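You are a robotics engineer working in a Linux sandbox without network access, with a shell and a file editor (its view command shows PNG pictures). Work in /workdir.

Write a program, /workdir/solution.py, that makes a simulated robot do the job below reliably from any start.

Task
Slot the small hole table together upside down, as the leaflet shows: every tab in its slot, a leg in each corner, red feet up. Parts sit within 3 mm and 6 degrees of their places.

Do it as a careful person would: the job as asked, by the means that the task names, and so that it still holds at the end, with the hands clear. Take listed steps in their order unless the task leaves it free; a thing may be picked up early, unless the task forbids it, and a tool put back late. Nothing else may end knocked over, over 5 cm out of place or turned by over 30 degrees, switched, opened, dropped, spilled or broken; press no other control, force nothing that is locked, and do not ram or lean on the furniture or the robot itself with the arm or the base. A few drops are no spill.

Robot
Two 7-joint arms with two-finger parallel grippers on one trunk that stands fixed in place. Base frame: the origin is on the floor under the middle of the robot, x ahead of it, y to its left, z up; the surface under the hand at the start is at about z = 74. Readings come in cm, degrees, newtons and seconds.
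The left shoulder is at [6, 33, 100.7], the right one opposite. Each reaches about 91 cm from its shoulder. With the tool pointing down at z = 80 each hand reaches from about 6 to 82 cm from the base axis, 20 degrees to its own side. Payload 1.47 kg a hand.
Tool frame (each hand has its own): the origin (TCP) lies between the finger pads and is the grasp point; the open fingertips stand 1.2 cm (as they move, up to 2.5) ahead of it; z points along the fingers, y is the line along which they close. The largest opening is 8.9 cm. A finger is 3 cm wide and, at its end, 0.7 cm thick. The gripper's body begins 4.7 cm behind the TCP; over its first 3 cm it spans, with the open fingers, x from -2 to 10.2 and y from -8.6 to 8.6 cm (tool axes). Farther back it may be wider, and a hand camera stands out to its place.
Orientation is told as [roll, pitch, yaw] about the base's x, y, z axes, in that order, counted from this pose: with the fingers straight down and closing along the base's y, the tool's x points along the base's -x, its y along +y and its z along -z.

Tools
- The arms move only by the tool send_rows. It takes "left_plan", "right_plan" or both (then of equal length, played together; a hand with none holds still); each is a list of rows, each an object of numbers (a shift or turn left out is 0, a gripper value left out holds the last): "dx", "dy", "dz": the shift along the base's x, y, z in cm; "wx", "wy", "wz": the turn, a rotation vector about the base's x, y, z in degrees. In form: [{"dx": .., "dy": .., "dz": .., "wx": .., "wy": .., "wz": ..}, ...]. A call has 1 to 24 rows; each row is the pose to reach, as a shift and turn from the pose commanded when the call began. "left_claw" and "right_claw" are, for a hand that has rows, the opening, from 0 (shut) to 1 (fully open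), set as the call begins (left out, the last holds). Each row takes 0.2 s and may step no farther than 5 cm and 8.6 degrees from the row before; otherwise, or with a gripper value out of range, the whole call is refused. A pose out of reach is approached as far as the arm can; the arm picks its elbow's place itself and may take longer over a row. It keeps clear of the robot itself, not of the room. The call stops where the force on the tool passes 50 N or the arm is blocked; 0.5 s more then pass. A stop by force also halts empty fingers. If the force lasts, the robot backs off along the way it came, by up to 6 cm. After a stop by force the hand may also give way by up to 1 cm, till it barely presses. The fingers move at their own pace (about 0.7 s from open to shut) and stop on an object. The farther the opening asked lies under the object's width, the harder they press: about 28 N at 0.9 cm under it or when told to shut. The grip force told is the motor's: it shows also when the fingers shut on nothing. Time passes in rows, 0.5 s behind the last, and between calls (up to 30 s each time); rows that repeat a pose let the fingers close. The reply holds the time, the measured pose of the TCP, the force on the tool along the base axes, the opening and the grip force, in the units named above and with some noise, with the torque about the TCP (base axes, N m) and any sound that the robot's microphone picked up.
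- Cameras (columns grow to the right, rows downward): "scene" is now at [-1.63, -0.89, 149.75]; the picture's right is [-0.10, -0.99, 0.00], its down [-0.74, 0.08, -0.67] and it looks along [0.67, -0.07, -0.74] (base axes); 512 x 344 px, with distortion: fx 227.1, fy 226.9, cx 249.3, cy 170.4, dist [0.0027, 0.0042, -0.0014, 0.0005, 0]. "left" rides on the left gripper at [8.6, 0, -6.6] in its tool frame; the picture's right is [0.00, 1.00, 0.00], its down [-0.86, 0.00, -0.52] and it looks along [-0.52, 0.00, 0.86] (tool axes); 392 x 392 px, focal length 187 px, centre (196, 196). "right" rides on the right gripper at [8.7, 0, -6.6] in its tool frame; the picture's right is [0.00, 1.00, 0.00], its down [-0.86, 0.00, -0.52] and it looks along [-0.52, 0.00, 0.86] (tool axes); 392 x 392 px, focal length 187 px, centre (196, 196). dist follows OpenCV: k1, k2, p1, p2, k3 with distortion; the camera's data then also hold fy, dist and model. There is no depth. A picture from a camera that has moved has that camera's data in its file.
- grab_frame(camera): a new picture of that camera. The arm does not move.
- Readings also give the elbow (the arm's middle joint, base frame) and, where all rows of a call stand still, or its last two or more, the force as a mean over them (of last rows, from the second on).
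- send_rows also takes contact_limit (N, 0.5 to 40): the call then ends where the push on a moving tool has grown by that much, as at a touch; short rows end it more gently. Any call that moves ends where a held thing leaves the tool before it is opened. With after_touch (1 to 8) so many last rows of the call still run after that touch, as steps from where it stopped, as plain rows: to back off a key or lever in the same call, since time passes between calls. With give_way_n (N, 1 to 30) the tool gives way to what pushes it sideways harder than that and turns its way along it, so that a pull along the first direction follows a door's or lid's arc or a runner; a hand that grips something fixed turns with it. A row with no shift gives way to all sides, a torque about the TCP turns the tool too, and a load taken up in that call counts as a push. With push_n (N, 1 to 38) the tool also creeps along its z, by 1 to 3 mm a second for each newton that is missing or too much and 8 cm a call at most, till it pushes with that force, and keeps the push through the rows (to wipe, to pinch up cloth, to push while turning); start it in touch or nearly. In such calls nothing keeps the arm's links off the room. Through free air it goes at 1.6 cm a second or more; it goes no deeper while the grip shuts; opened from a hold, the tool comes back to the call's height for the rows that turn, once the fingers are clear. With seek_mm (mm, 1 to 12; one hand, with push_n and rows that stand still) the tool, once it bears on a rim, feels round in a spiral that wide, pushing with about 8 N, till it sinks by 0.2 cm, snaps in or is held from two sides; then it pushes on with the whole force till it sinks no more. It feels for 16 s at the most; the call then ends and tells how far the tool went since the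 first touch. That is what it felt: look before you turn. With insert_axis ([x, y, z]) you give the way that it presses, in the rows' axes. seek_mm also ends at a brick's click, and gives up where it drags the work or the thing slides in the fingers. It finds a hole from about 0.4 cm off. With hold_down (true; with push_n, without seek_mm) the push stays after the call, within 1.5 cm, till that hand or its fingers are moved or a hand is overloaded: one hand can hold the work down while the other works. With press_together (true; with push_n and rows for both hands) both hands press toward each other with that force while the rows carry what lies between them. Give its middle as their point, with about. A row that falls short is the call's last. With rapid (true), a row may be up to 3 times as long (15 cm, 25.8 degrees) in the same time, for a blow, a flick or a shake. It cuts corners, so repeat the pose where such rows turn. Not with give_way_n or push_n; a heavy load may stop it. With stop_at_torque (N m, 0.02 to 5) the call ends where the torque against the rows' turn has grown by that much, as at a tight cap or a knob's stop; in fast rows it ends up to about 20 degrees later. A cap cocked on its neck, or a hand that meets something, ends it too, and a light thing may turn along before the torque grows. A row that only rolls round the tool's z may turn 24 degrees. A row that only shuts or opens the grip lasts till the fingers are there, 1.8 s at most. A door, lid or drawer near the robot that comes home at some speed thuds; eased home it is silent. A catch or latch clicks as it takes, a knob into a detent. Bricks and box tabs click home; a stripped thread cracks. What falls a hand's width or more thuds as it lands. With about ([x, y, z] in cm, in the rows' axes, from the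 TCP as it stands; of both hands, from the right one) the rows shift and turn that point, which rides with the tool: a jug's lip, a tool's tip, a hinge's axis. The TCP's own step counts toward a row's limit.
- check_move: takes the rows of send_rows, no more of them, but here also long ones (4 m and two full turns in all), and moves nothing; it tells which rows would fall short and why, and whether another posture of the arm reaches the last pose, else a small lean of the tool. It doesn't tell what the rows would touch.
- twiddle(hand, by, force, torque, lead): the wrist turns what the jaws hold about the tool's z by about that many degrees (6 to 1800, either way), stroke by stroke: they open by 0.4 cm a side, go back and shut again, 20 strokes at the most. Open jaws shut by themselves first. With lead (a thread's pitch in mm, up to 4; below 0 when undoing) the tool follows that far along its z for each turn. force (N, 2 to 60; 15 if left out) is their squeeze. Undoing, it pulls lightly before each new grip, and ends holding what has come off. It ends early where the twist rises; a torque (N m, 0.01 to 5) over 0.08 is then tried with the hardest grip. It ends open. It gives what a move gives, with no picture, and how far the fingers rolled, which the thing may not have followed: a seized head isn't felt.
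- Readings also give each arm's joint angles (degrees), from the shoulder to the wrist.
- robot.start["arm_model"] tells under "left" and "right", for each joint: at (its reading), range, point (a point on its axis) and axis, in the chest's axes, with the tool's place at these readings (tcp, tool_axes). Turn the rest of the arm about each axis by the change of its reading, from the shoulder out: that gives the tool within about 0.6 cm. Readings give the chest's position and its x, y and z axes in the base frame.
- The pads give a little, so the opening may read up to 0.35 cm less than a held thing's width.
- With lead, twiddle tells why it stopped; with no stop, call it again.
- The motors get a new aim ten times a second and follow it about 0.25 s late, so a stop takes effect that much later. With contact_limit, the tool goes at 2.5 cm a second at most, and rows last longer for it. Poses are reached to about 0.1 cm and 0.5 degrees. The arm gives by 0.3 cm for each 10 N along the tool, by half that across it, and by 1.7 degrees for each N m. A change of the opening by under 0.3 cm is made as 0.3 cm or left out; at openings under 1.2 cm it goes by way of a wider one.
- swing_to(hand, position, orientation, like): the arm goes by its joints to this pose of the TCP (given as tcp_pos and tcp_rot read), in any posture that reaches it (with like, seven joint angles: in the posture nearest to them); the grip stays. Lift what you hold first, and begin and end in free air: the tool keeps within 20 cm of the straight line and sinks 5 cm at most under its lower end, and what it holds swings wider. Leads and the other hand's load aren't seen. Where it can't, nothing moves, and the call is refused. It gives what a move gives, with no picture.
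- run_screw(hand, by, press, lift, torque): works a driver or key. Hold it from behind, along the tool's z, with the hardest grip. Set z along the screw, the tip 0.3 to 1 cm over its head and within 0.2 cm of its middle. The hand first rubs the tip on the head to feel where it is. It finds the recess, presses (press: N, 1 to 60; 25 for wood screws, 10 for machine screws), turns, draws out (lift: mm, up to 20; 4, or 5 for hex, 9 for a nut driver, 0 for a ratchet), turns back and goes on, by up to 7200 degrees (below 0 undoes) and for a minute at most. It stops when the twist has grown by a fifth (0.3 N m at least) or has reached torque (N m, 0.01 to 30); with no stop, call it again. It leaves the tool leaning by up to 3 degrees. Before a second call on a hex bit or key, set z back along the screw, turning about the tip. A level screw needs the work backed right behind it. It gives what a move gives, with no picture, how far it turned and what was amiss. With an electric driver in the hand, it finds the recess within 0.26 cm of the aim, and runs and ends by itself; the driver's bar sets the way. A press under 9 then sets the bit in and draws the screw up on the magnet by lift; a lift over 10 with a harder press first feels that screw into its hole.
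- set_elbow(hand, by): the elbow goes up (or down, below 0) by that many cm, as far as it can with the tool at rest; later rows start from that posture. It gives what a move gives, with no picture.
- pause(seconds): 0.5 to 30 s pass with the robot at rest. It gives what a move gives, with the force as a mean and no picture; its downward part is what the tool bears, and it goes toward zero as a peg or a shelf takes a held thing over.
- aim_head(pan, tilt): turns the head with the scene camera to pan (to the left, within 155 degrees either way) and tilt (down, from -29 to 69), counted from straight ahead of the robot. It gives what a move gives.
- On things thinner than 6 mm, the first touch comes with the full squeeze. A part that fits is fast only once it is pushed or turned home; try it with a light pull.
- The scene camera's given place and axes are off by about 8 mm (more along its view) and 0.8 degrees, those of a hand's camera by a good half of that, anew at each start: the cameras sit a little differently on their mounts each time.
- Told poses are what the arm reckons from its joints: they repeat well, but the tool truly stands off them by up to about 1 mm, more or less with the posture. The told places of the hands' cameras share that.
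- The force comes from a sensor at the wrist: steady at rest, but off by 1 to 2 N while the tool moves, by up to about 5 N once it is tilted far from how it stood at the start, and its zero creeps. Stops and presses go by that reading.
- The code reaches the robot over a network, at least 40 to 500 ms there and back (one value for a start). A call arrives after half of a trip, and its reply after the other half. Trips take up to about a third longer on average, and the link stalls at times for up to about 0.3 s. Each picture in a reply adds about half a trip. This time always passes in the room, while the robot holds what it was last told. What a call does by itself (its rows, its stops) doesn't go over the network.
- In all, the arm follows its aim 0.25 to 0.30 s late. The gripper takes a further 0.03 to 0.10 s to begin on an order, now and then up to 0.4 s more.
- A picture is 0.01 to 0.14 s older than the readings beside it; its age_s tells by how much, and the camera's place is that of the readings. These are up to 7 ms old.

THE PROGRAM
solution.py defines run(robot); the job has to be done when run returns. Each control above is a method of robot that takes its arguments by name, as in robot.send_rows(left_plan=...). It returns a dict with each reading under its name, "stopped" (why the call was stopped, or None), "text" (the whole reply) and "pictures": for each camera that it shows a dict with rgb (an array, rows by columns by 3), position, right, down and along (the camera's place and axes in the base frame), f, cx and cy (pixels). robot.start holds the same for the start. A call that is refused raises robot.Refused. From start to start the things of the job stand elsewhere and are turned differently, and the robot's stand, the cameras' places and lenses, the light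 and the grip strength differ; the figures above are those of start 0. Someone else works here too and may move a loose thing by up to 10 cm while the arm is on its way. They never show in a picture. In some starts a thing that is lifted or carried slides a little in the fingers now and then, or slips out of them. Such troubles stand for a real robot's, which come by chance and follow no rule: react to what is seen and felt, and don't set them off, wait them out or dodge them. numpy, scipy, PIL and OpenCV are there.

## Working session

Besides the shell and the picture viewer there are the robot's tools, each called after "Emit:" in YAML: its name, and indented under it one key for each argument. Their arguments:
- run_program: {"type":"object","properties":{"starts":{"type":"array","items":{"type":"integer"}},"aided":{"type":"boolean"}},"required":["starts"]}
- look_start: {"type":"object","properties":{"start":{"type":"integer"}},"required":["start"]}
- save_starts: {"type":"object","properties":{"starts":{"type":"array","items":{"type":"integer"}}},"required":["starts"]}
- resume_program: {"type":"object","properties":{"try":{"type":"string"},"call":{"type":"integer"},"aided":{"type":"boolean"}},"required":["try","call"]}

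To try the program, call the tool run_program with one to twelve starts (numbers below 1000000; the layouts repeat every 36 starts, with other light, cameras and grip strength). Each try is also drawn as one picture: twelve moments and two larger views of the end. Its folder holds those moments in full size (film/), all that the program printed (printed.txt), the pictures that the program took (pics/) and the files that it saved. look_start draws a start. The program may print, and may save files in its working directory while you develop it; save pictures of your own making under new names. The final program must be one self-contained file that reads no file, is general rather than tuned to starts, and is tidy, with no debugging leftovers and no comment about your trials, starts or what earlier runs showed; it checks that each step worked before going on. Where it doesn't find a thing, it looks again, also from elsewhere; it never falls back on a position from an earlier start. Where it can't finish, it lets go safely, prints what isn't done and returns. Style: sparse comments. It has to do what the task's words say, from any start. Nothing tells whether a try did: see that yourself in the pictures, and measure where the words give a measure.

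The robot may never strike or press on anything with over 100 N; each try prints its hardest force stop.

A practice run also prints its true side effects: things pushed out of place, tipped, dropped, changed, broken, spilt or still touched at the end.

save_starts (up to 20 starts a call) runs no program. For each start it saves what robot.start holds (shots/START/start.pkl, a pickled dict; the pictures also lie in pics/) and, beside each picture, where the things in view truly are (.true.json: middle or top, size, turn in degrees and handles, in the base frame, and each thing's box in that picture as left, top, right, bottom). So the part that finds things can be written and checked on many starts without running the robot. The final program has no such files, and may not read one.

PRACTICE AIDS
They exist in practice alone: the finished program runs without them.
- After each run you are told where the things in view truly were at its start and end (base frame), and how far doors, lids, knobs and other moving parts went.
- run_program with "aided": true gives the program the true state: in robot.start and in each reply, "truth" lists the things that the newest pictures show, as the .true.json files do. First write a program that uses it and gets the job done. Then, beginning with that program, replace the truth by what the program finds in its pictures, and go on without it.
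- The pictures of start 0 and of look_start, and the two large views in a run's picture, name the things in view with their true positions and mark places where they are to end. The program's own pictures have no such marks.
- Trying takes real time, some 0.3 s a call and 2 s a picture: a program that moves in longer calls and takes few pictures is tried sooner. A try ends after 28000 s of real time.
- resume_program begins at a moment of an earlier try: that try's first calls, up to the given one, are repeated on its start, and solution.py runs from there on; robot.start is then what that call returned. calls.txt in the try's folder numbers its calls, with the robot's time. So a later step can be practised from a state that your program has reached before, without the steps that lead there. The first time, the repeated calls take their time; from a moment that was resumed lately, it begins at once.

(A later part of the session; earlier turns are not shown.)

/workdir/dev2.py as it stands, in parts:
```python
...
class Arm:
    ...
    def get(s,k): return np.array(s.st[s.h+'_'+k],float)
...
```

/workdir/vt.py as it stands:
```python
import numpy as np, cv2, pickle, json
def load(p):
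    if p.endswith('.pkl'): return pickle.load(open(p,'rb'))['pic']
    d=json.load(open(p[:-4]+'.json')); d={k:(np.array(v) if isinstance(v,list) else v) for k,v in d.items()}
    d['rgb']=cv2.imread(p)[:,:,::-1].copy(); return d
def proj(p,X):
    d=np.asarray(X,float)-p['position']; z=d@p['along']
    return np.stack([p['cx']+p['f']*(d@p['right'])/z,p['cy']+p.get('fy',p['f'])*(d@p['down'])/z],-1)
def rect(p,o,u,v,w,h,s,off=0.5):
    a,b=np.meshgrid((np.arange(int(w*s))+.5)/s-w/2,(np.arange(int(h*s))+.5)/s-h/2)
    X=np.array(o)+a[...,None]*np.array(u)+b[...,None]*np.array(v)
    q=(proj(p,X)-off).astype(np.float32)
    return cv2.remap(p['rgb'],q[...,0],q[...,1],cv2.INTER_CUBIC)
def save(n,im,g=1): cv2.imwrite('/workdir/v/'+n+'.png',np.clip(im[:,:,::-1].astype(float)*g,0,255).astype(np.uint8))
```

```bash
cd /workdir && cat runs/013_start33/log.txt | cut -c1-700; ls runs/013_start33/pics | grep png | tr '\n' ' '; cat runs/013_start33/pics/0*left.json | head -c 600; cat > mont.py <<'E'
import sys,glob,cv2,numpy as np
def mont(files,cols,scale,name='a',gain=1.2):
    ims=[cv2.imread(f) if isinstance(f,str) else f for f in files]
    h,w=max(i.shape[0] for i in ims),min(i.shape[1] for i in ims)
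    ims=[cv2.copyMakeBorder(cv2.resize(i,(w,int(i.shape[0]*w/i.shape[1])),interpolation=cv2.INTER_AREA),0,h-int(i.shape[0]*w/i.shape[1]),0,0,0) for i in ims]
    while len(ims)%cols: ims.append(np.zeros_like(ims[0]))
    m=np.vstack([np.hstack(ims[i:i+cols]) for i in range(0,len(ims),cols)])
    cv2.imwrite(f'/workdir/v/{name}.png',np.clip(cv2.resize(m,None,fx=scale,fy=scale,interpolation=cv2.INTER_AREA if scale<1 else cv2.INTER_CUBIC)*float(gain),0,255).astype(np.uint8))
if __name__=='__main__': mont(sys.argv[3:],int(sys.argv[1]),float(sys.argv[2]))
E
python3 mont.py 6 0.62 $(ls runs/013_start33/pics/*.png | grep -v 000_)
```

```text
[ 65.2 -55.9 -48.  110.5 -40.7 109.   37.6]
[-66.  -27.7  29.9 113.9  13.3  90.8 -19.1]
{'stopped': None, 'text': 'left hand would fall short: row 2, 3 (row 2: the arm is stretched; short by 21.8 cm and 0.0 degrees; another posture of the arm reaches the last pose)', 'left hand would fall short': 'row 2, 3 (row 2: the arm is stretched; short by 21.8 cm and 0.0 degrees; another posture of the arm reaches the last pose)', 'truth': [{'name': 'slotted hole plate', 'centre': [72.3, -7.3, 74.3], 'size': [25.6, 20.6, 0.6], 'yaw': -80.0, 'tilt': 0, 'foot_top_z': [74.0, 74.6]}, {'name': 'long rib', 'centre': [72.0, 22.6, 76.9], 'size': [23.5, 0.4, 5.0], 'yaw': 0.0, 'tilt': 0, 'foot_top_z': [74.4, 79.4]}, {'name': 'long apron', 'centre': [72.0, 19.2, 76.9], 'size': [24.4, 0.4, 5.0], 'yaw
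[73.15 10.7  97.79] [73.18 10.62 97.84] [   0.1   29.7 -179.9] [ 155.8  -48.7 -111.6   83.4  -70.    59.4   55.4] None
[72.27 -7.3  91.88] [72.44 -3.55 93.01] [   0.3   30.5 -179.8] [ 175.4  -75.7  -90.9   66.8 -103.6   80.6   63.9] None
[73.81 -9.91 91.62] [72.69 -4.17 92.85] [ -0.5  29.2 172. ] [ 175.3  -78.5  -87.3   65.6 -104.4   80.1   54.5] None
[76.76 -1.99 92.58] [72.67 -4.11 92.85] [ -0.5  29.2 172.5] [ 175.2  -78.4  -87.4   65.7 -104.4   80.2   55. ] None
[ 74.53 -10.3   89.54] [72.67 -4.11 92.85] [ -0.4  29.2 172.5] [ 175.2  -78.4  -87.4   65.7 -104.4   80.2   55. ] None
[72.25  6.44 93.85] [72.31  6.43 93.97] [ 0.2 30.  80.2] [172.1 -82.9 -73.7  37.2 -70.5  94.3 -65.7] None
[72.27 18.7  91.88] [72.24 18.73 91.78] [  -0.1   29.9 -179.9] [ 137.6  -80.6  -82.8   96.7 -104.5   79.1   56.6] None
[65.29 23.27 99.76] [65.27 23.23 99.86] [   0.2   29.9 -150. ] [132.9 -69.  -74.8 103.2 -96.   97.9  86.2] None
[ 73.15 -25.3   97.79] [ 73.12 -25.29  97.82] [ -0.2  30.  179.8] [-34.4  29.8  49.7  97.3 -42.9  37.9  34.3] None
[72.27 -7.3  91.88] [72.29 -7.41 91.91] [   0.3   30.3 -179.9] [ -6.8  39.6  39.9  87.7 -56.1  42.3  57.3] None
[73.81 -4.69 91.62] [73.85 -4.61 91.64] [  -0.1   20.1 -120. ] [-10.7  60.8  59.7  61.3 -41.8  62.6 -23.2] None
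[ 76.76 -12.61  92.58] [ 76.28 -11.79  92.46] [ -1.1  10.5 141. ] [ 14.   68.2  30.5  21.6 -37.2  87.3  63.7] None
[74.53 -4.3  89.54] [ 75.95 -10.73  92.04] [ -0.4   9.6 148.8] [ 15.7  69.3  26.9  19.5 -32.7  87.4  55.5] None
[ 72.25 -21.04  93.85] [ 72.3  -21.15  93.91] [ -0.1  30.1 -80.2] [-27.6  67.6  72.3  51.5 -32.1  85.5 -80.2] None
[ 72.27 -33.3   91.88] [ 72.26 -33.2   91.89] [   0.1   29.9 -179.9] [-41.9  32.   46.5 104.3 -45.2  28.   29.7] None
[ 65.29 -37.87  99.76] [ 65.26 -37.93  99.73] [ -0.2  29.8 150. ] [-44.5   9.1  45.  113.4 -33.8  37.8  51.5] None
000_left.png 000_right.png 000_scene.png 010_scene.png 013_left.png 016_left.png 018_left.png 020_left.png 022_left.png 025_left.png 027_left.png 030_left.png 034_right.png 036_right.png 039_right.png 041_right.png 044_right.png 046_right.png 049_right.png 051_right.png {"position": [40.07, 62.03, 110.93], "right": [0.0005, 1.0, 0.0018], "down": [0.855, -0.0014, 0.5186], "along": [0.5186, 0.0013, -0.8549], "f": 187.2, "cx": 196.0, "cy": 196.0, "age_s": 0.016}{"position": [77.36, 10.69, 107.83], "right": [-0.0003, -1.0, 0.0015], "down": [-0.9997, 0.0004, 0.0229], "along": [-0.0229, -0.0015, -0.9997], "f": 187.2, "cx": 196.0, "cy": 196.0, "age_s": 0.014}{"position": [76.6, -3.32, 103.1], "right": [0.0022, -1.0, 0.0037], "down": [-0.9999, -0.0022, 0.0104], "along": [-0.0104, -0.0037, -0.9999], "f": 187.2, "cx": 196.0, "cy": 196.0, "age_s": 0.036}{"position": [76
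```

View /workdir/v/a.png

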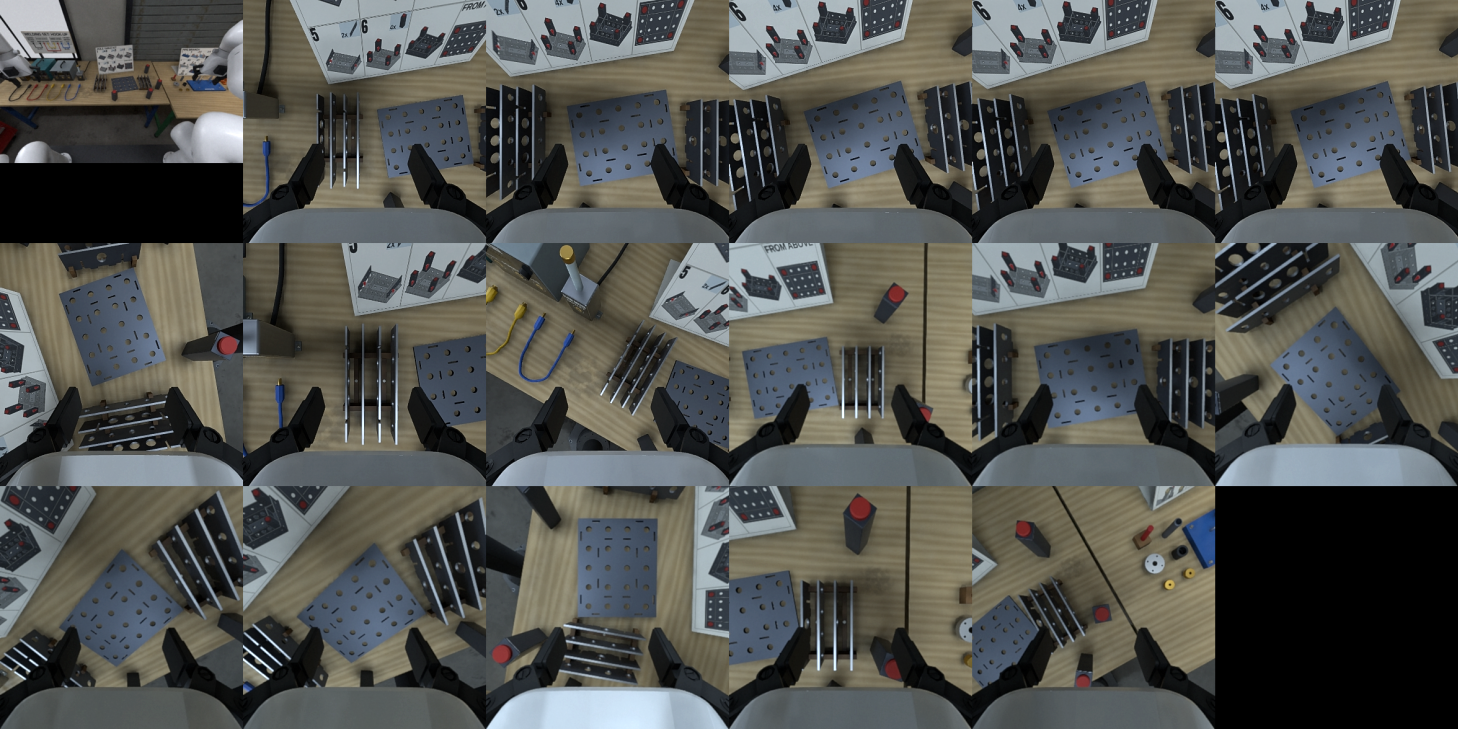

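```bash
cd /workdir && cat > src/00_head.py <<'E'
"""Slots the small hole table together upside down: ribs, aprons, then legs.

Lengths are in cm, angles in degrees. Poses are 4x4 matrices in the base frame.
A hand's frame has z toward the wrist and x away from its camera; a part's
frame lies in the middle of its top, with z up and x along its length.
"""
import itertools

import cv2
import numpy as np
from scipy import fft
from scipy.spatial.transform import Rotation

TABLE = 74.0
PLATE_HALF = (12.8, 10.3)
PLATE_THICK = 0.6
STRIP_THICK, STRIP_BODY, TAB = 0.4, 4.5, 0.5
RACK_TOP = 5.4
LEG_SIDE, LEG_BODY, FOOT_RADIUS, FOOT = 4.0, 10.5, 1.6, 0.5

# Half length, tab middle and half length, hole radius and middles, notch middle and edge.
STRIPS = {
    'long rib': (11.75, 4.0, 1.2, 1.2, (-4, 0, 4), 7.5, 'top'),
    'cross rib': (9.25, 2.4, 1.0, 1.2, (0,), 5.0, 'bottom'),
    'long apron': (12.2, 8.2, 1.2, 0.8, (-10, -5, 0, 5, 10), None, None),
    'short apron': (9.25, 5.6, 1.0, 0.8, (-7.5, -2.5, 2.5, 7.5), None, None),
}

# The leaflet's steps in order: each part's places on the plate as x, y, yaw.
STEPS = {
    'long rib': [(0, 5.0, 0), (0, -5.0, 0)],
    'cross rib': [(7.5, 0, 90), (-7.5, 0, 90)],
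    'long apron': [(0, 9.52, 0), (0, -9.52, 0)],
    'short apron': [(12.02, 0, 90), (-12.02, 0, 90)],
    'leg': [(x, y, 0) for x in (9.76, -9.76) for y in (7.26, -7.26)],
}


# ---------------------------------------------------------------- geometry

def frame(x=0.0, y=0.0, z=0.0, yaw=0.0, tilt=0.0, roll=0.0):
    (ca, cb, cc), (sa, sb, sc) = (f(np.radians([yaw, tilt, roll])) for f in (np.cos, np.sin))
    return np.array([[ca * cb, ca * sb * sc - sa * cc, ca * sb * cc + sa * sc, x],
                     [sa * cb, sa * sb * sc + ca * cc, sa * sb * cc - ca * sc, y],
                     [-sb, cb * sc, cb * cc, z],
                     [0, 0, 0, 1]])


def angles(pose):
    """Yaw, tilt and roll, as frame takes them."""
    return np.degrees([np.arctan2(pose[1, 0], pose[0, 0]), -np.arcsin(np.clip(pose[2, 0], -1, 1)),
                       np.arctan2(pose[2, 1], pose[2, 2])])


def heading(pose):
    return angles(pose)[0]


def wrap(angle, period=360):
    return (angle + period / 2) % period - period / 2


def inverse(pose):
    out = np.eye(4)
    out[:3, :3] = pose[:3, :3].T
    out[:3, 3] = -pose[:3, 3] @ pose[:3, :3]
    return out


def apply(pose, points):
    return np.asarray(points, float) @ pose[:3, :3].T + pose[:3, 3]


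def shifted(pose, x=0.0, y=0.0, z=0.0):
    return frame(x, y, z) @ pose


def turn_between(a, b):
    """Rotation vector, about the base's axes, that takes pose a to pose b."""
    return Rotation.from_matrix(b[:3, :3] @ a[:3, :3].T).as_rotvec(degrees=True)


def distance(a, b):
    return np.linalg.norm(a[:3, 3] - b[:3, 3])


def box(pose, xs, ys, zs):
    """A box as its centre's pose, with its half sizes in the last row."""
    low, high = np.sort([xs, ys, zs]).T
    out = pose @ frame(*(low + high) / 2)
    out[3, :3] = (high - low) / 2
    return out


def carried(pose, boxes):
    """Boxes given in the frame of pose, in the base frame."""
    out = np.array(boxes, float)
    out[:, :3] = pose[:3, :3] @ out[:, :3]
    out[:, :3, 3] += pose[:3, 3]
    return out


def clearance(first, second):
    """Least gap between two sets of boxes, by separating axes; below 0 where they overlap."""
    if not len(first) or not len(second):
        return np.inf
    a, b = (np.array(side, float) for side in (first, second))
    a, b = np.repeat(a, len(b), 0), np.tile(b, (len(a), 1, 1))
    sides_a, sides_b = (side[:, :3, :3].transpose(0, 2, 1) for side in (a, b))
    crossed = np.cross(sides_a[:, :, None], sides_b[:, None]).reshape(-1, 9, 3)
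    axes = np.concatenate([sides_a, sides_b, crossed], 1)
    length = np.linalg.norm(axes, axis=2)
    gaps = np.abs(axes @ (a - b)[:, :3, 3:])
    for side in (a, b):
        gaps -= np.abs(axes @ side[:, :3, :3]) @ side[:, 3, :3, None]
    return np.where(length > 1e-3, gaps[..., 0] / np.maximum(length, 1e-3), -np.inf).max(1).min()


def hidden(eye, points, boxes):
    """Which points have a box between them and the eye."""
    out = np.zeros(len(points), bool)
    for b in boxes:
        start = (eye - b[:3, 3]) @ b[:3, :3]
        ray = (points - eye) @ b[:3, :3] + 1e-9
        near, far = (-b[3, :3] - start) / ray, (b[3, :3] - start) / ray
        enter, leave = np.minimum(near, far).max(1), np.maximum(near, far).min(1)
        out |= (enter < leave) & (enter < 0.995) & (enter > 0)
    return out


# ---------------------------------------------------------------- shapes

def line(a, b, spacing=0.6):
    """Samples along a flat outline that has its material on the left: x, y and direction."""
    a, b = np.array(a, float), np.array(b, float)
    length = np.linalg.norm(b - a)
    count = max(1, round(length / spacing) - 1)
    share = np.arange(1, count + 1)[:, None] / (count + 1)
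    return np.c_[a + share * (b - a), np.tile((b - a) / length, (count, 1))]


def path(*corners):
    return np.vstack([line(a, b) for a, b in zip(corners, corners[1:])])


def rectangle(x, y, half_x, half_y, hole=False):
    corners = [(x + i * half_x, y + j * half_y) for i, j in ((-1, -1), (1, -1), (1, 1), (-1, 1), (-1, -1))]
    return path(*corners[::-1 if hole else 1])


def circle(x, y, radius, hole=False, count=12):
    angle = np.arange(count) * 2 * np.pi / count
    sense = -1 if hole else 1
    return np.c_[x + radius * np.cos(angle), y + radius * np.sin(angle),
                 -sense * np.sin(angle), sense * np.cos(angle)]


def extrude(outline, face, depth, outer=False):
    """Edge samples of an outline on a face: point, direction, both faces' normals, the wall's
    depth, and whether the wall alone shows the edge."""
    count = len(outline)
    flat = np.zeros((count, 1))
    along = np.c_[outline[:, 2:], flat] @ face[:3, :3].T
    normal = np.tile(face[:3, 2], (count, 1))
    return np.c_[apply(face, np.c_[outline[:, :2], flat]), along, normal, np.cross(along, normal),
                 flat + depth, flat + outer]


def plate_edges():
    cuts = [circle(x, y, 0.8, True) for x in (-10, -5, 0, 5, 10) for y in (-7.5, -2.5, 2.5, 7.5)]
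    for kind, (_, tab, half, *_) in STRIPS.items():
        for (x, y, yaw), side in itertools.product(STEPS[kind], (-tab, tab)):
            cuts.append(rectangle(x, side, 0.23, half, True) if yaw else rectangle(side, y, half, 0.23, True))
    return extrude(np.vstack(cuts + [rectangle(0, 0, *PLATE_HALF)]), frame(), PLATE_THICK)


def strip_edges(kind):
    end, tab, half, radius, holes, notch, edge = STRIPS[kind]
    low, middle, gap = -STRIP_BODY, -STRIP_BODY / 2, 0.25
    top, bottom = [(end, 0), (0, 0)], [(0, low), (tab - half, low), (tab - half, low - TAB),
                                       (tab + half, low - TAB), (tab + half, low), (end, low)]
    if edge == 'top':
        top[1:1] = [(notch + gap, 0), (notch + gap, middle), (notch - gap, middle), (notch - gap, 0)]
    if edge == 'bottom':
        bottom[-1:-1] = [(notch - gap, low), (notch - gap, middle), (notch + gap, middle), (notch + gap, low)]
    right = path(*bottom, *top)
    outline = np.vstack([right, right * [-1, 1, 1, -1]])
    cuts = np.vstack([circle(x, middle, radius, True) for x in holes])
    faces = [frame(yaw=yaw) @ frame(y=-STRIP_THICK / 2, roll=90) for yaw in (0, 180)]
    ends = np.vstack([line((x, -np.sign(x) * 0.2), (x, np.sign(x) * 0.2), 0.1) for x in (end, -end)])
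    return np.vstack([extrude(ends, frame(), 0)] + [extrude(part, face, STRIP_THICK, part is outline)
                                                   for face in faces for part in (outline, cuts)])


def leg_edges():
    half = LEG_SIDE / 2
    side = path((-half, -LEG_BODY), (half, -LEG_BODY), (half, 0))
    faces = [frame(yaw=yaw) @ frame(y=-half, z=-FOOT, roll=90) for yaw in (0, 90, 180, 270)]
    return np.vstack([extrude(circle(0, 0, FOOT_RADIUS, count=20), frame(), 0),
                      extrude(rectangle(0, 0, half, half), frame(z=-FOOT), LEG_BODY, True)]
                     + [extrude(side, face, LEG_SIDE, True) for face in faces])


EDGES = {'plate': plate_edges(), 'leg': leg_edges(), **{kind: strip_edges(kind) for kind in STRIPS}}


class Part:
    def __init__(self, kind, pose):
        self.kind, self.pose = kind, pose

    @property
    def box(self):
        if self.kind == 'plate':
            (x, y), depth = PLATE_HALF, PLATE_THICK
        elif self.kind == 'leg':
            x, y, depth = LEG_SIDE / 2, LEG_SIDE / 2, LEG_BODY + FOOT
        else:
            x, y, depth = STRIPS[self.kind][0], STRIP_THICK / 2, STRIP_BODY + TAB
        return box(self.pose, (-x, x), (-y, y), (-depth, 0))


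def fingertip(opening):
    return np.interp(opening, (0, 4.3, 7.3, 8.9), (2.44, 2.2, 1.75, 1.23))


def gripper_boxes(opening):
    half, tip, here = opening / 2, -fingertip(opening), frame()
    wide = 6 + 0.3 * opening
    boxes = [box(here, (-2.2, 2.2), (-wide, wide), (4.7, 9)), box(here, (-4, 0), (-5, 5), (4.7, 9)),
             box(here, (-4.5, 4.5), (-6.5, 6.5), (8, 30)), box(here, (-10.2, -4), (-4.5, 4.5), (4.7, 9))]
    for side in (-1, 1):
        boxes.append(box(here, (-1.5, 1.5), (side * half, side * (half + 1)), (tip, tip + 3)))
        boxes.append(box(here, (-1.6, 1.6), (side * half, side * (half + 2.4)), (tip + 3, 4.8)))
    return np.array(boxes)

E
cat > src/10_vision.py <<'E'

# ---------------------------------------------------------------- vision

class View:
    """A picture with its camera. mount holds that camera's offset from its told place."""

    def __init__(self, picture, mount=None, blockers=()):
        self.rgb = np.asarray(picture['rgb'], np.float32)
        self.told = np.eye(4)
        axes = np.column_stack([picture[key] for key in ('right', 'down', 'along')])
        self.told[:3] = np.c_[Rotation.from_matrix(axes).as_matrix(), picture['position']]
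        self.focal = np.array([picture['f'], picture.get('fy', picture['f'])])
        self.centre = np.array([picture['cx'], picture['cy']]) - 0.5
        self.radial = np.asarray(picture.get('dist', (0, 0)))[:2]
        self.mount = np.zeros(6) if mount is None else mount
        self.blockers = list(blockers)

    @property
    def pose(self):
        return self.told @ frame(*self.mount)

    def pixels(self, points):
        """Where points of the camera's frame fall in the picture."""
        flat = points[..., :2] / np.maximum(points[..., 2:], 0.1)
        square = np.minimum((flat ** 2).sum(-1, keepdims=True), 4)
        return flat * (1 + square * (self.radial[0] + square * self.radial[1])) * self.focal + self.centre

    def project(self, points):
        return self.pixels(apply(inverse(self.pose), points))

    def on_level(self, pixel, z):
        pose = self.pose
        ray = pose[:3, :3] @ np.r_[(pixel - self.centre) / self.focal, 1]
        return pose[:3, 3] + ray * (z - pose[2, 3]) / min(ray[2], -1e-3)

    def shows(self, points, blockers=()):
        pixels = self.project(points)
        seen = ((pixels > 3) & (pixels < np.array(self.rgb.shape[1::-1]) - 4)).all(1)
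        seen[seen] = ~hidden(self.pose[:3, 3], points[seen], self.blockers + list(blockers))
        return seen

    def colours(self, pixels):
        rows = np.clip(pixels, -9, 999).astype(np.float32).reshape(len(pixels), -1, 2)
        found = cv2.remap(self.rgb, rows, None, cv2.INTER_CUBIC, borderMode=cv2.BORDER_REPLICATE)
        return found.reshape(pixels.shape[:-1] + (3,))


class Sight:
    """The edges of a part that one view shows."""

    def __init__(self, view, part, blockers=()):
        edges = EDGES[part.kind]
        self.view = view
        to_camera = inverse(view.pose) @ part.pose
        sight = inverse(to_camera)[:3, 3] - edges[:, :3]
        face, wall = ((sight * edges[:, i:i + 3]).sum(1) > 0 for i in (6, 9))
        self.edges = edges
        pixels, normals = self.normals(to_camera)
        below = view.pixels(apply(to_camera, edges[:, :3] - edges[:, 6:9] * edges[:, 12:13]))
        width = np.abs(((below - pixels) * normals).sum(1))
        # A wall that is only a pixel wide blurs into its edge.
        keep = (face | (wall & (edges[:, 13] > 0))) & ~(wall & (width > 0.3) & (width < 1.5))
        self.edges = edges[keep & view.shows(apply(part.pose, edges[:, :3]), blockers)]

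    def normals(self, to_camera):
        pixels = self.view.pixels(apply(to_camera, self.edges[:, :3]))
        along = self.view.pixels(apply(to_camera, self.edges[:, :3] + 0.01 * self.edges[:, 3:6])) - pixels
        along /= np.linalg.norm(along, axis=1, keepdims=True) + 1e-12
        return pixels, along[:, ::-1] * [1, -1]

    def locate(self, to_camera, reach):
        """Finds each edge within reach pixels of where it is expected."""
        self.found = np.zeros(len(self.edges), bool)
        self.pixels, self.across = self.normals(to_camera)
        if not len(self.edges):
            return
        steps = np.arange(-reach - 1, reach + 1.01, 0.25)
        grid = (self.pixels[:, None, None] + steps[:, None, None] * self.across[:, None, None]
                + np.array([[-1], [0], [1]]) * (self.across[:, ::-1] * [1, -1])[:, None, None])
        profile = self.view.colours(grid).mean(2)
        slope, steps = np.linalg.norm(profile[:, 4:] - profile[:, :-4], axis=2), steps[2:-2]
        before, here, after = slope[:, :-2], slope[:, 1:-1], slope[:, 2:]
        merit = here * (here >= before) * (here > after) * np.exp(-(steps[1:-1] / reach) ** 2)
        best = np.arange(len(merit)), merit.argmax(1)
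        bend = np.minimum(before[best] - 2 * here[best] + after[best], -1e-6)
        offset = steps[1:-1][best[1]] + 0.125 * (before[best] - after[best]) / bend
        self.found = merit[best] > 8
        self.pixels = self.pixels + offset[:, None] * self.across

    def misses(self, to_camera):
        expected = self.view.pixels(apply(to_camera, self.edges[self.found, :3]))
        return ((self.pixels[self.found] - expected) * self.across[self.found]).sum(1)


def fit(sights, transforms, spread, reaches=(4, 3, 2, 1.5)):
    """Finds the small offsets x, about spread in size, at which the part-to-camera transforms(x)
    lay the sights on their pictures. Returns x, and the share and count of edges that agree."""
    spread = np.asarray(spread, float)
    x = np.zeros(len(spread))

    def misses(offsets):
        return np.concatenate([s.misses(t) for s, t in zip(sights, transforms(offsets * spread))])

    for reach in reaches:
        for sight, transform in zip(sights, transforms(x * spread)):
            sight.locate(transform, reach)
        miss = misses(x)
        slopes = np.column_stack([(misses(x + d) - miss) / 0.01 for d in 0.01 * np.eye(len(x))])
        change = np.zeros(len(x))
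        for _ in range(6):
            weight = 4 / (1 + ((miss + slopes @ change) / (0.2 * reach)) ** 2)
            weighted = slopes.T * weight
            change = -np.linalg.solve(weighted @ slopes + np.eye(len(x)), weighted @ miss + x)
        x += change
    agree = int((np.abs(misses(x)) < 0.6).sum())
    return x * spread, agree / max(1, sum(len(s.edges) for s in sights)), agree


def refine(part, views, blockers=(), spread=(1, 1, 0.03, 8, 0, 0), reaches=(4, 3, 2, 1.5)):
    """Fits a part to views; spread tells how free it is along and about its own axes."""
    sights = [Sight(view, part, blockers) for view in views]
    starts = [inverse(view.pose) @ part.pose for view in views]
    x, support, count = fit(sights, lambda x: [start @ frame(*x) for start in starts], spread, reaches)
    out = Part(part.kind, part.pose @ frame(*x))
    out.support, out.count = support, count
    return out


class Area:
    """A level patch of the table, in square cells."""

    def __init__(self, xs, ys, cell=0.2):
        self.cell = cell
        self.points = np.stack(np.meshgrid(np.arange(*xs, cell), np.arange(*ys, cell), indexing='ij'), -1)

    @classmethod
    def around(cls, pose, radius, cell=0.2):
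        x, y = pose[:2, 3]
        return cls((x - radius, x + radius), (y - radius, y + radius), cell)

    def picture(self, view, z, blockers=()):
        """The view as seen from straight above at height z, and which cells it shows."""
        points = np.dstack([self.points, np.full(self.points.shape[:2], z)])
        coarse = points[::3, ::3]
        seen = view.shows(coarse.reshape(-1, 3), blockers).reshape(coarse.shape[:2]).astype(np.uint8)
        seen = cv2.resize(seen, points.shape[1::-1], interpolation=cv2.INTER_NEAREST)
        return view.colours(view.project(points)), cv2.erode(seen, np.ones((5, 5))) > 0

    def directions(self, views, z, blockers=()):
        """Edge directions as complex numbers of twice their angle, averaged over the views."""
        total, count = 0, 0
        for view in views:
            picture, seen = self.picture(view, z, blockers)
            slope = cv2.Sobel(picture, -1, 0, 1) + 1j * cv2.Sobel(picture, -1, 1, 0)
            power = (np.abs(slope) ** 2).sum(2)
            total = total + seen * (slope ** 2).sum(2) / (power + 70 ** 2)
            count = count + seen
        return total / np.maximum(count, 1)

    def search(self, views, z, outline, yaws, count, apart, blockers=()):
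        """The poses at height z at which a flat outline lies best on the views' edges."""
        size = self.points.shape[:2]
        pad = int(np.abs(outline[:, :2]).max() * 1.5 / self.cell)
        shape = [fft.next_fast_len(n + pad) for n in size]
        spectrum = fft.fft2(self.directions(views, z, blockers).astype(np.complex64), shape)
        best, best_yaw = np.full(size, -1.0), np.zeros(size)
        for yaw in yaws:
            spin = np.exp(1j * np.radians(yaw))
            at = -(outline[:, :2] @ [1, 1j]) * spin / self.cell
            stamp = np.zeros(shape, np.complex64)
            np.add.at(stamp, (np.rint(at.real).astype(int), np.rint(at.imag).astype(int)),
                      -np.conj((outline[:, 2:] @ [1, 1j]) * spin) ** 2 / len(outline))
            score = fft.ifft2(spectrum * fft.fft2(stamp)).real[:size[0], :size[1]]
            best_yaw[score > best] = yaw
            best = np.maximum(best, score)
        found = []
        for _ in range(count):
            cell = np.unravel_index(best.argmax(), size)
            pose = frame(*self.points[cell], z, best_yaw[cell])
            found.append((pose, best[cell]))
            local = np.abs((self.points - pose[:2, 3]) @ pose[:2, :2])
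            best[(local < apart).all(2)] = -1
        return found


def top_outline(kind, face=frame()):
    """The outline of the part's face that lies level on top when the part has the pose face."""
    edges = EDGES[kind]
    points, along = apply(face, edges[:, :3]), edges[:, 3:6] @ face[:3, :3].T
    keep = (np.abs(points[:, 2]) < 0.01) & (np.abs(along[:, 2]) < 0.01)
    return np.c_[points[keep, :2], along[keep, :2]]

E
cat > lib.py <<'E'
import glob,json,pickle,time,os,sys
for f in sorted(glob.glob('/workdir/src/[0-3]*.py')): exec(compile(open(f).read(),f,'exec'))
np.set_printoptions(precision=2,suppress=True,linewidth=200)
from vt import load,save
CAM=frame(-8.6,0,6.6)@np.array([[0,.856,.517,0],[1,0,0,0],[0,.517,-.856,0],[0,0,0,1]])
def handview(f,mount=None,opening=8.9):
    v=View(load(f),mount)
    if 'scene' not in f: v.blockers=list(carried(v.told@inverse(CAM),gripper_boxes(opening)))[:3]+list(carried(v.told@inverse(CAM),gripper_boxes(opening)))[4:]
    return v
def draw(view,parts,blockers=(),k=2,gain=1.3):
    im=cv2.resize(np.clip(view.rgb*gain,0,255).astype(np.uint8),None,fx=k,fy=k,interpolation=cv2.INTER_CUBIC)
    for p in parts:
        s=Sight(view,p,[b for b in blockers if not np.allclose(b,p.box)]); t=inverse(view.pose)@p.pose; s.locate(t,1.5)
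        px=view.pixels(apply(t,s.edges[:,:3])); ok=s.found.copy(); ok[s.found]=np.abs(s.misses(t))<.6
        for q,o in zip(px,ok): cv2.circle(im,tuple(int(round(((c+.5)*k-.5)*4)) for c in q),3,(0,255,0) if o else (255,0,255),-1,cv2.LINE_AA,2)
    return im
def show(p): return np.r_[p[:3,3],angles(p)]
E
cat > t1.py <<'E'
from lib import *
for run in ('013_start33','013_start0'):
    d=f'runs/{run}/pics/'
    sc=handview(d+'010_scene.png')
    t=time.time()
    for p,s in Area((30,100),(-50,50),.4).search([sc],74.6,top_outline('plate'),range(0,180,3),4,2): print('scene',show(p),round(s,3))
    print(time.time()-t)
    for side in ('left','right'):
        V=[handview(f) for f in sorted(glob.glob(d+f'*_{side}.png'))[1:]]
        for v in V[:2]:
            t=time.time()
            c=Area((45,100),(-30,30)).search([v],74.6,top_outline('plate'),range(0,180,2),3,2)
            print([ (show(p)[[0,1,3]],round(s,2)) for p,s in c],time.time()-t)
            t=time.time();r=refine(Part('plate',c[0][0]),[v],spread=(1,1,1,5,1,1));print(show(r.pose),r.support,r.count,time.time()-t)
    save('a',np.hstack([draw(V[1],[r])]))
E
python3 t1.py
```

```text
scene [69.6 -6.  74.6 99.   0.   0. ] 0.498
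scene [ 70.4 -10.8  74.6  99.    0.    0. ] 0.334
scene [72.4 -8.  74.6  9.   0.   0. ] 0.323
scene [ 68.4  -1.2  74.6 102.    0.    0. ] 0.319
0.059540748596191406
[(array([ 72.2,  -7. , 100. ]), np.float64(0.38)), (array([69.2, -5. , 10. ]), np.float64(0.23)), (array([74.2, -4.2, 10. ]), np.float64(0.23))] 0.17721796035766602
[72.12 -7.39 73.74 99.63 -0.33  0.51] 0.9373134328358209 314 0.01227879524230957
[(array([ 72.4,  -7.4, 100. ]), np.float64(0.37)), (array([74.4, -4.6, 10. ]), np.float64(0.27)), (array([69.4, -5.4, 10. ]), np.float64(0.26))] 0.17052197456359863
[72.17 -7.4  73.71 99.64 -0.24  0.52] 0.9546742209631728 337 0.012546539306640625
[(array([ 72.6,  -7.6, 100. ]), np.float64(0.32)), (array([ 70.6, -10.4,  10. ]), np.float64(0.24)), (array([75.8, -9.6, 10. ]), np.float64(0.21))] 0.16930246353149414
[72.71 -7.15 73.46 99.48  0.4  -0.09] 0.9519230769230769 297 0.011152029037475586
[(array([ 73. ,  -7.2, 100. ]), np.float64(0.27)), (array([ 73.4, -12.2,  98. ]), np.float64(0.2)), (array([ 72. ,  -2.2, 100. ]), np.float64(0.19))] 0.16882562637329102
[72.59 -7.21 73.51 99.51  0.1  -0.08] 0.9002849002849003 316 0.012433290481567383
scene [76.8 -0.4 74.6 87.   0.   0. ] 0.517
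scene [ 79.6   2.   74.6 177.    0.    0. ] 0.34
scene [82.  -0.8 74.6 87.   0.   0. ] 0.334
scene [71.6 -0.  74.6 87.   0.   0. ] 0.308
0.055425405502319336
[(array([75.4, -1.8, 86. ]), np.float64(0.5)), (array([80.4, -2. , 86. ]), np.float64(0.33)), (array([ 77.8,  -4.4, 176. ]), np.float64(0.31))] 0.16943025588989258
[75.41 -1.47 75.07 86.74 -0.31 -0.46] 0.8839285714285714 297 0.011594533920288086
[(array([75.4, -1.4, 86. ]), np.float64(0.45)), (array([ 77.6,  -4.2, 176. ]), np.float64(0.33)), (array([ 73. ,   1.2, 176. ]), np.float64(0.31))] 0.16783618927001953
[75.4  -1.44 75.14 86.77 -0.02 -0.38] 0.9048991354466859 314 0.012043476104736328
[(array([75. , -0.8, 88. ]), np.float64(0.63)), (array([80., -1., 88.]), np.float64(0.41)), (array([ 77.6,   1.8, 178. ]), np.float64(0.38))] 0.1658937931060791
[75.   -0.85 74.86 87.42  0.22 -0.12] 0.9910714285714286 333 0.01139068603515625
[(array([75.2, -0.8, 88. ]), np.float64(0.63)), (array([80.2, -1. , 88. ]), np.float64(0.42)), (array([ 77.8,   1.6, 178. ]), np.float64(0.41))] 0.16689777374267578
[75.18 -0.8  74.82 87.38 -0.03 -0.17] 0.9826589595375722 340 0.01179814338684082
```

```bash
cd /workdir && python3 - <<'E'
s=open('src/10_vision.py').read()
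a=s.index('def fit(');b=s.index('def refine(')
s=s[:a]+'''def fit(sights, transforms, spread, reaches=(4, 3, 2, 1.5), located=False):
    """Finds the small offsets x, about spread in size, at which the part-to-camera transforms(x)
    lay the sights on their pictures. Returns x, and the share and count of edges that agree."""
    spread = np.asarray(spread, float)
    x = np.zeros(len(spread))

    def misses(offsets):
        return np.concatenate([s.misses(t) for s, t in zip(sights, transforms(offsets * spread))])

    for reach in reaches:
        if not located:
            for sight, transform in zip(sights, transforms(x * spread)):
                sight.locate(transform, reach)
        miss = misses(x)
        slopes = np.column_stack([(misses(x + d) - miss) / 0.01 for d in 0.01 * np.eye(len(x))])
        change = np.zeros(len(x))
        for _ in range(6):
            weight = 4 / (1 + ((miss + slopes @ change) / (0.2 * reach)) ** 2)
            weighted = slopes.T * weight
            change = -np.linalg.solve(weighted @ slopes + np.eye(len(x)), weighted @ miss + x)
        x += change
    agree = int((np.abs(misses(x)) < 0.6).sum())
    return x * spread, agree / max(1, sum(len(s.edges) for s in sights)), agree


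'''+s[b:]
s=s.replace("    out.support, out.count = support, count\n","    out.support, out.count, out.sights = support, count, sights\n")
s+='''
def find_plate(views, area, blockers=(), spread=(1, 1, 0.03, 8, 0, 0), fitted=()):
    """The plate, or None. fitted lists the parts in it as kind and pose on the plate."""
    fits = []
    for pose, _ in area.search(views, TABLE + PLATE_THICK, top_outline('plate'), range(0, 180, 2), 4, 2, blockers):
        plate = Part('plate', pose)
        for _ in range(2):
            standing = [Part(kind, plate.pose @ place).box for kind, place in fitted]
            plate = refine(plate, views, list(blockers) + standing, spread)
        fits.append(plate)
    best = max(fits, key=lambda plate: plate.count)
    return best if best.support > 0.6 and best.count > 60 else None


def calibrate(plates):
    """From one hand's separate fits of the resting plate: its camera's mount, and the plate."""
    sights = [plate.sights[0] for plate in plates]
    start = frame(*plates[0].pose[:2, 3], TABLE + PLATE_THICK, heading(plates[0].pose))
    starts = [start @ frame(yaw=180 * round((heading(plate.pose) - heading(start)) / 180)) for plate in plates]

    def transforms(x):
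        return [inverse(sight.view.told @ frame(*x[:6])) @ shifted(pose, *x[6:9] + sag) @ frame(yaw=x[9])
                for sight, pose, sag in zip(sights, starts, x[10:].reshape(-1, 3))]

    spread = [1, 1, 1, 1, 1, 1, 3, 3, 0.1, 3] + [0.03] * 3 * len(sights)
    x, support, _ = fit(sights, transforms, spread, (100, 10, 3, 1.5, 1.5), located=True)
    return x[:6], Part('plate', shifted(start, *x[6:9]) @ frame(yaw=x[9])), support

'''
open('src/10_vision.py','w').write(s)
E
cat > t1.py <<'E'
from lib import *
np.set_printoptions(precision=3)
def calib(run):
    d=f'runs/{run}/pics/';out={}
    for side in ('left','right'):
        m=np.zeros(6)
        V=[handview(f,m) for f in sorted(glob.glob(d+f'*_{side}.png'))[1:]]
        t=time.time()
        P=[find_plate([v],Area((45,100),(-30,30)),spread=(1,1,1,5,1,1)) for v in V]
        print([p and (round(p.support,2),p.count) for p in P])
        m[:],pl,sup=calibrate([p for p in P if p]); print(side,m,show(pl.pose),sup,time.time()-t)
        for v in V:
            r=refine(pl,[v]); print('   ',show(inverse(pl.pose)@r.pose)[:4],round(r.support,2),r.count)
        out[side]=V
    return out,pl
if __name__=='__main__':
  for run in ('013_start33','013_start0'): calib(run)
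E
python3 t1.py
```

```text
[(0.94, 321), (0.96, 332), (0.97, 340), (0.96, 337), (0.96, 335), (0.97, 381), (0.91, 184), (0.94, 180)]
left [-0.201  0.127 -0.927 -0.037  0.063  0.619] [72.359 -7.231 74.595 99.692 -0.     0.   ] 0.9524375743162902 2.2434866428375244
    [-0.015 -0.033  0.003 -0.012] 0.95 319
    [ 0.005 -0.015 -0.002 -0.012] 0.95 329
    [-0.001  0.012  0.006 -0.005] 0.98 340
    [ 0.004  0.005 -0.004 -0.012] 0.96 334
    [ 0.013  0.009 -0.003 -0.017] 0.96 333
    [-0.001  0.002 -0.008  0.057] 0.97 382
    [-0.005  0.019  0.008 -0.036] 0.88 175
    [ 0.002  0.013  0.004 -0.057] 0.94 173
[(0.95, 297), (0.89, 308), (0.9, 346), (0.93, 386), (0.95, 393), (0.94, 368), (0.77, 157), (0.83, 167)]
right [ 0.051  0.154 -1.031 -0.302 -0.123 -0.11 ] [72.4   -7.202 74.534 99.76  -0.     0.   ] 0.9051012753188297 2.2489607334136963
    [ 0.04  -0.022 -0.017  0.012] 0.93 277
    [-0.005  0.011  0.012  0.045] 0.92 307
    [-0.003  0.004  0.014  0.01 ] 0.95 344
    [ 0.002  0.009 -0.006  0.   ] 0.96 384
    [-0.028 -0.013  0.005 -0.039] 0.96 390
    [-0.002 -0.007 -0.022 -0.028] 0.93 363
    [-0.002  0.012  0.012 -0.039] 0.76 155
    [-0.001  0.012 -0.002  0.047] 0.88 170
[(0.89, 303), (0.91, 314), (0.91, 334), (0.93, 342), (0.93, 344), (0.92, 356), (0.78, 153), (0.7, 130)]
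left [-0.648  0.099  0.529 -0.065  0.108 -0.574] [75.006 -0.878 74.601 86.778 -0.     0.   ] 0.8947368421052632 2.2646682262420654
    [-0.017  0.013 -0.006  0.055] 0.93 303
    [ 0.022 -0.     0.028  0.06 ] 0.92 324
    [-0.003  0.005 -0.007 -0.028] 0.94 355
    [-0.002  0.    -0.014 -0.029] 0.96 362
    [ 0.003 -0.005 -0.005 -0.029] 0.96 362
    [0.002 0.004 0.02  0.022] 0.91 355
    [ 0.022 -0.036 -0.022  0.023] 0.81 145
    [-0.043  0.    -0.012  0.063] 0.82 125
[(1.0, 333), (0.99, 341), (0.99, 371), (0.98, 392), (0.98, 393), (0.98, 381), (0.97, 193), (0.97, 167)]
right [ 0.04   0.093  0.184  0.601 -0.021 -0.066] [75.049 -0.824 74.632 86.788 -0.     0.   ] 0.9831739961759082 2.2645387649536133
    [ 0.005 -0.003  0.003  0.019] 0.99 331
    [ 0.031 -0.009  0.005 -0.006] 0.99 341
    [-0.006 -0.009  0.033  0.031] 0.99 373
    [-0.008  0.006 -0.016 -0.035] 0.98 394
    [-0.008  0.006 -0.011 -0.027] 0.98 394
    [ 0.002 -0.     0.005  0.031] 0.98 380
    [ 0.004  0.017 -0.007  0.001] 0.96 190
    [-0.031 -0.005 -0.003  0.005] 0.97 162
```

```bash
cd /workdir && cat >> src/10_vision.py <<'E'

def red_spots(view):
    """The middles and areas, in pixels, of the picture's red patches."""
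    red, green, blue = cv2.split(cv2.GaussianBlur(view.rgb, (0, 0), 0.8))
    mask = (red - np.maximum(green, blue)) > 0.28 * (red + green + blue + 30)
    _, _, stats, middles = cv2.connectedComponentsWithStats(mask.astype(np.uint8))
    return zip(middles[1:], stats[1:, cv2.CC_STAT_AREA])


def find_standing_legs(views, blockers=(), base=TABLE):
    top, legs = base + LEG_BODY + FOOT, []
    for view in views:
        eye = view.pose
        for middle, area in red_spots(view):
            spot = view.on_level(middle, top - FOOT / 4)
            ray = spot - eye[:3, 3]
            depth = ray @ eye[:3, 2]
            expected = np.pi * (FOOT_RADIUS * view.focal[0]) ** 2 * -ray[2] / depth ** 3
            if not 0.6 < area / expected < 2 or any(np.linalg.norm(leg.pose[:2, 3] - spot[:2]) < 2.5 for leg in legs):
                continue
            fits = [refine(Part('leg', frame(*spot[:2], top, yaw)), views, blockers, (0.5, 0.5, 0.05, 10, 0, 0))
                    for yaw in range(0, 90, 15)]
            best = max(fits, key=lambda leg: leg.count)
            if best.support > 0.45 and best.count > 40:
                legs.append(best)
    return legs

E
cat > t2.py <<'E'
from t1 import *
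for run in ('013_start33','013_start0'):
    V,pl=calib(run); A=V['left']+V['right']
    t=time.time();legs=find_standing_legs(A,[pl.box]);print(time.time()-t)
    for l in legs: print(show(l.pose),l.support,l.count, show(refine(l,A,spread=(1,1,1,5,0,0)).pose))
    t=time.time()
    c=Area((45,100),(-50,50)).search(A,79.4,top_outline('short apron'),np.arange(0,180,1.5),14,(14,1.5));print(time.time()-t)
    for p,s in c: print(show(p)[:4],round(s,2))
    S=[]
    for p,s in c[:8]:
        row=[]
        for k in STRIPS:
            f=max((refine(Part(k,p@frame(x)),A,[Part('long apron',q).box for q,_ in c[:8] if q is not p],(1,.2,.05,2,0,0),(3,2,1.5)) for x in np.arange(-4,4.1,1)),key=lambda r:r.support); row.append(f)
        print([(round(f.support,2),f.count,round(f.pose[0,3],2)) for f in row]); S.append(max(row,key=lambda f:f.support))
    print(time.time()-t)
    bl=[p.box for p in S+legs]
    save('a' if run[-1]=='3' else 'b',np.hstack([draw(V['left'][6],S+legs+[pl],bl),draw(V['right'][6],S+legs+[pl],bl)]))
E
python3 t2.py | grep -v '^    \[' | grep -v '^\[(0.[0-9]*, [0-9]*),'
```

```text
left [-0.201  0.127 -0.927 -0.037  0.063  0.619] [72.359 -7.231 74.595 99.692 -0.     0.   ] 0.9524375743162902 2.350935935974121
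right [ 0.051  0.154 -1.031 -0.302 -0.123 -0.11 ] [72.4   -7.202 74.534 99.76  -0.     0.   ] 0.9051012753188297 2.299623489379883
0.43439650535583496
[ 91.263 -34.775  84.911  52.589  -0.      0.   ] 0.5069767441860465 218 [ 91.288 -34.81   84.857  52.413  -0.      0.   ]
[ 54.774 -29.044  84.912  47.432  -0.      0.   ] 0.5480769230769231 114 [ 54.576 -29.13   84.624  53.022  -0.      0.   ]
0.7471764087677002
[ 72.  -30.   79.4   0. ] 0.9
[ 72.2 -23.2  79.4   0. ] 0.9
[ 72.  -33.4  79.4   0. ] 0.89
[ 72.  -26.6  79.4   0. ] 0.89
[68.8 19.4 79.4  0. ] 0.86
[68.8 12.6 79.4  0. ] 0.85
[70.  15.8 79.4  0. ] 0.82
[69.  22.8 79.4  0. ] 0.76
[62.8 46.4 79.4  1.5] 0.66
[51.8 14.4 79.4 91.5] 0.58
[51.8 -9.4 79.4 90. ] 0.58
[50.8 44.2 79.4 90. ] 0.56
[87.4  8.6 79.4 99. ] 0.52
[90.2 -8.2 79.4 99. ] 0.51
[(0.38, 471, np.float64(70.01)), (0.7, 643, np.float64(72.07)), (0.39, 519, np.float64(69.1)), (0.44, 519, np.float64(72.06))]
[(0.48, 831, np.float64(69.53)), (0.75, 1032, np.float64(72.04)), (0.45, 814, np.float64(69.08)), (0.52, 830, np.float64(72.05))]
[(0.45, 306, np.float64(70.08)), (0.59, 314, np.float64(72.08)), (0.62, 446, np.float64(69.59)), (0.79, 506, np.float64(72.09))]
[(0.44, 713, np.float64(70.0)), (0.57, 692, np.float64(72.03)), (0.55, 934, np.float64(69.58)), (0.74, 1056, np.float64(72.03))]
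[(0.66, 794, np.float64(72.49)), (0.66, 599, np.float64(72.65)), (0.88, 1102, np.float64(72.03)), (0.8, 772, np.float64(69.52))]
[(0.57, 921, np.float64(72.47)), (0.58, 560, np.float64(69.06)), (0.8, 1347, np.float64(72.02)), (0.67, 826, np.float64(69.5))]
[(0.83, 1135, np.float64(72.02)), (0.63, 525, np.float64(67.95)), (0.59, 874, np.float64(71.56)), (0.56, 617, np.float64(69.97))]
[(0.8, 550, np.float64(72.03)), (0.65, 270, np.float64(67.92)), (0.55, 359, np.float64(67.63)), (0.55, 333, np.float64(71.0))]
14.238566160202026
left [-0.648  0.099  0.529 -0.065  0.108 -0.574] [75.006 -0.878 74.601 86.778 -0.     0.   ] 0.8947368421052632 2.1974406242370605
[(1.0, 333), (0.99, 341), (0.99, 371), (0.98, 392), (0.98, 393), (0.98, 381), (0.97, 193), (0.97, 167)]
right [ 0.04   0.093  0.184  0.601 -0.021 -0.066] [75.049 -0.824 74.632 86.788 -0.     0.   ] 0.9831739961759082 2.3981101512908936
0.6528172492980957
[ 74.239 -34.341  84.916 -12.263  -0.      0.   ] 0.6082089552238806 163 [ 74.221 -34.38   84.791 -13.278  -0.      0.   ]
[58.691 -9.633 84.881 61.375 -0.     0.   ] 0.6079295154185022 276 [58.658 -9.666 84.819 61.815 -0.     0.   ]
[54.786 -3.207 84.969  4.542 -0.     0.   ] 0.5128805620608899 219 [54.586 -3.143 84.682  2.24  -0.     0.   ]
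0.7219326496124268
[ 71.8 -25.   79.4   0. ] 0.87
[ 72.  -18.4  79.4   0. ] 0.86
[ 71.8 -21.6  79.4   0. ] 0.86
[ 71.8 -28.4  79.4   0. ] 0.86
[68.6 17.4 79.4  0. ] 0.86
[68.6 24.2 79.4  0. ] 0.86
[70.  20.8 79.4  0. ] 0.82
[73.8 27.6 79.4  0. ] 0.75
[51.  26.2 79.4 90. ] 0.74
[52.6  7.6 79.4 90. ] 0.58
[ 64.4  42.6  79.4 177. ] 0.57
[ 51.6 -26.4  79.4  84. ] 0.53
[88.4  0.4 79.4 88.5] 0.49
[ 67.8 -40.6  79.4   0. ] 0.47
[(0.48, 403, np.float64(67.94)), (0.81, 547, np.float64(71.93)), (0.49, 471, np.float64(68.97)), (0.54, 473, np.float64(71.93))]
[(0.53, 794, np.float64(69.44)), (0.86, 1015, np.float64(71.93)), (0.46, 767, np.float64(68.98)), (0.56, 786, np.float64(71.93))]
[(0.46, 542, np.float64(69.8)), (0.62, 584, np.float64(71.94)), (0.62, 807, np.float64(69.44)), (0.77, 858, np.float64(71.93))]
[(0.56, 375, np.float64(69.44)), (0.68, 353, np.float64(71.94)), (0.6, 452, np.float64(69.5)), (0.79, 499, np.float64(71.94))]
[(0.55, 928, np.float64(72.36)), (0.61, 560, np.float64(66.5)), (0.78, 1373, np.float64(71.91)), (0.66, 875, np.float64(69.4))]
[(0.48, 439, np.float64(71.5)), (0.52, 282, np.float64(66.56)), (0.69, 698, np.float64(71.91)), (0.59, 469, np.float64(69.45))]
[(0.74, 1068, np.float64(71.92)), (0.6, 491, np.float64(67.81)), (0.51, 754, np.float64(71.38)), (0.53, 586, np.float64(69.81))]
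[(0.74, 509, np.float64(71.89)), (0.6, 303, np.float64(69.82)), (0.55, 409, np.float64(71.4)), (0.53, 325, np.float64(69.82))]
13.279600143432617
```

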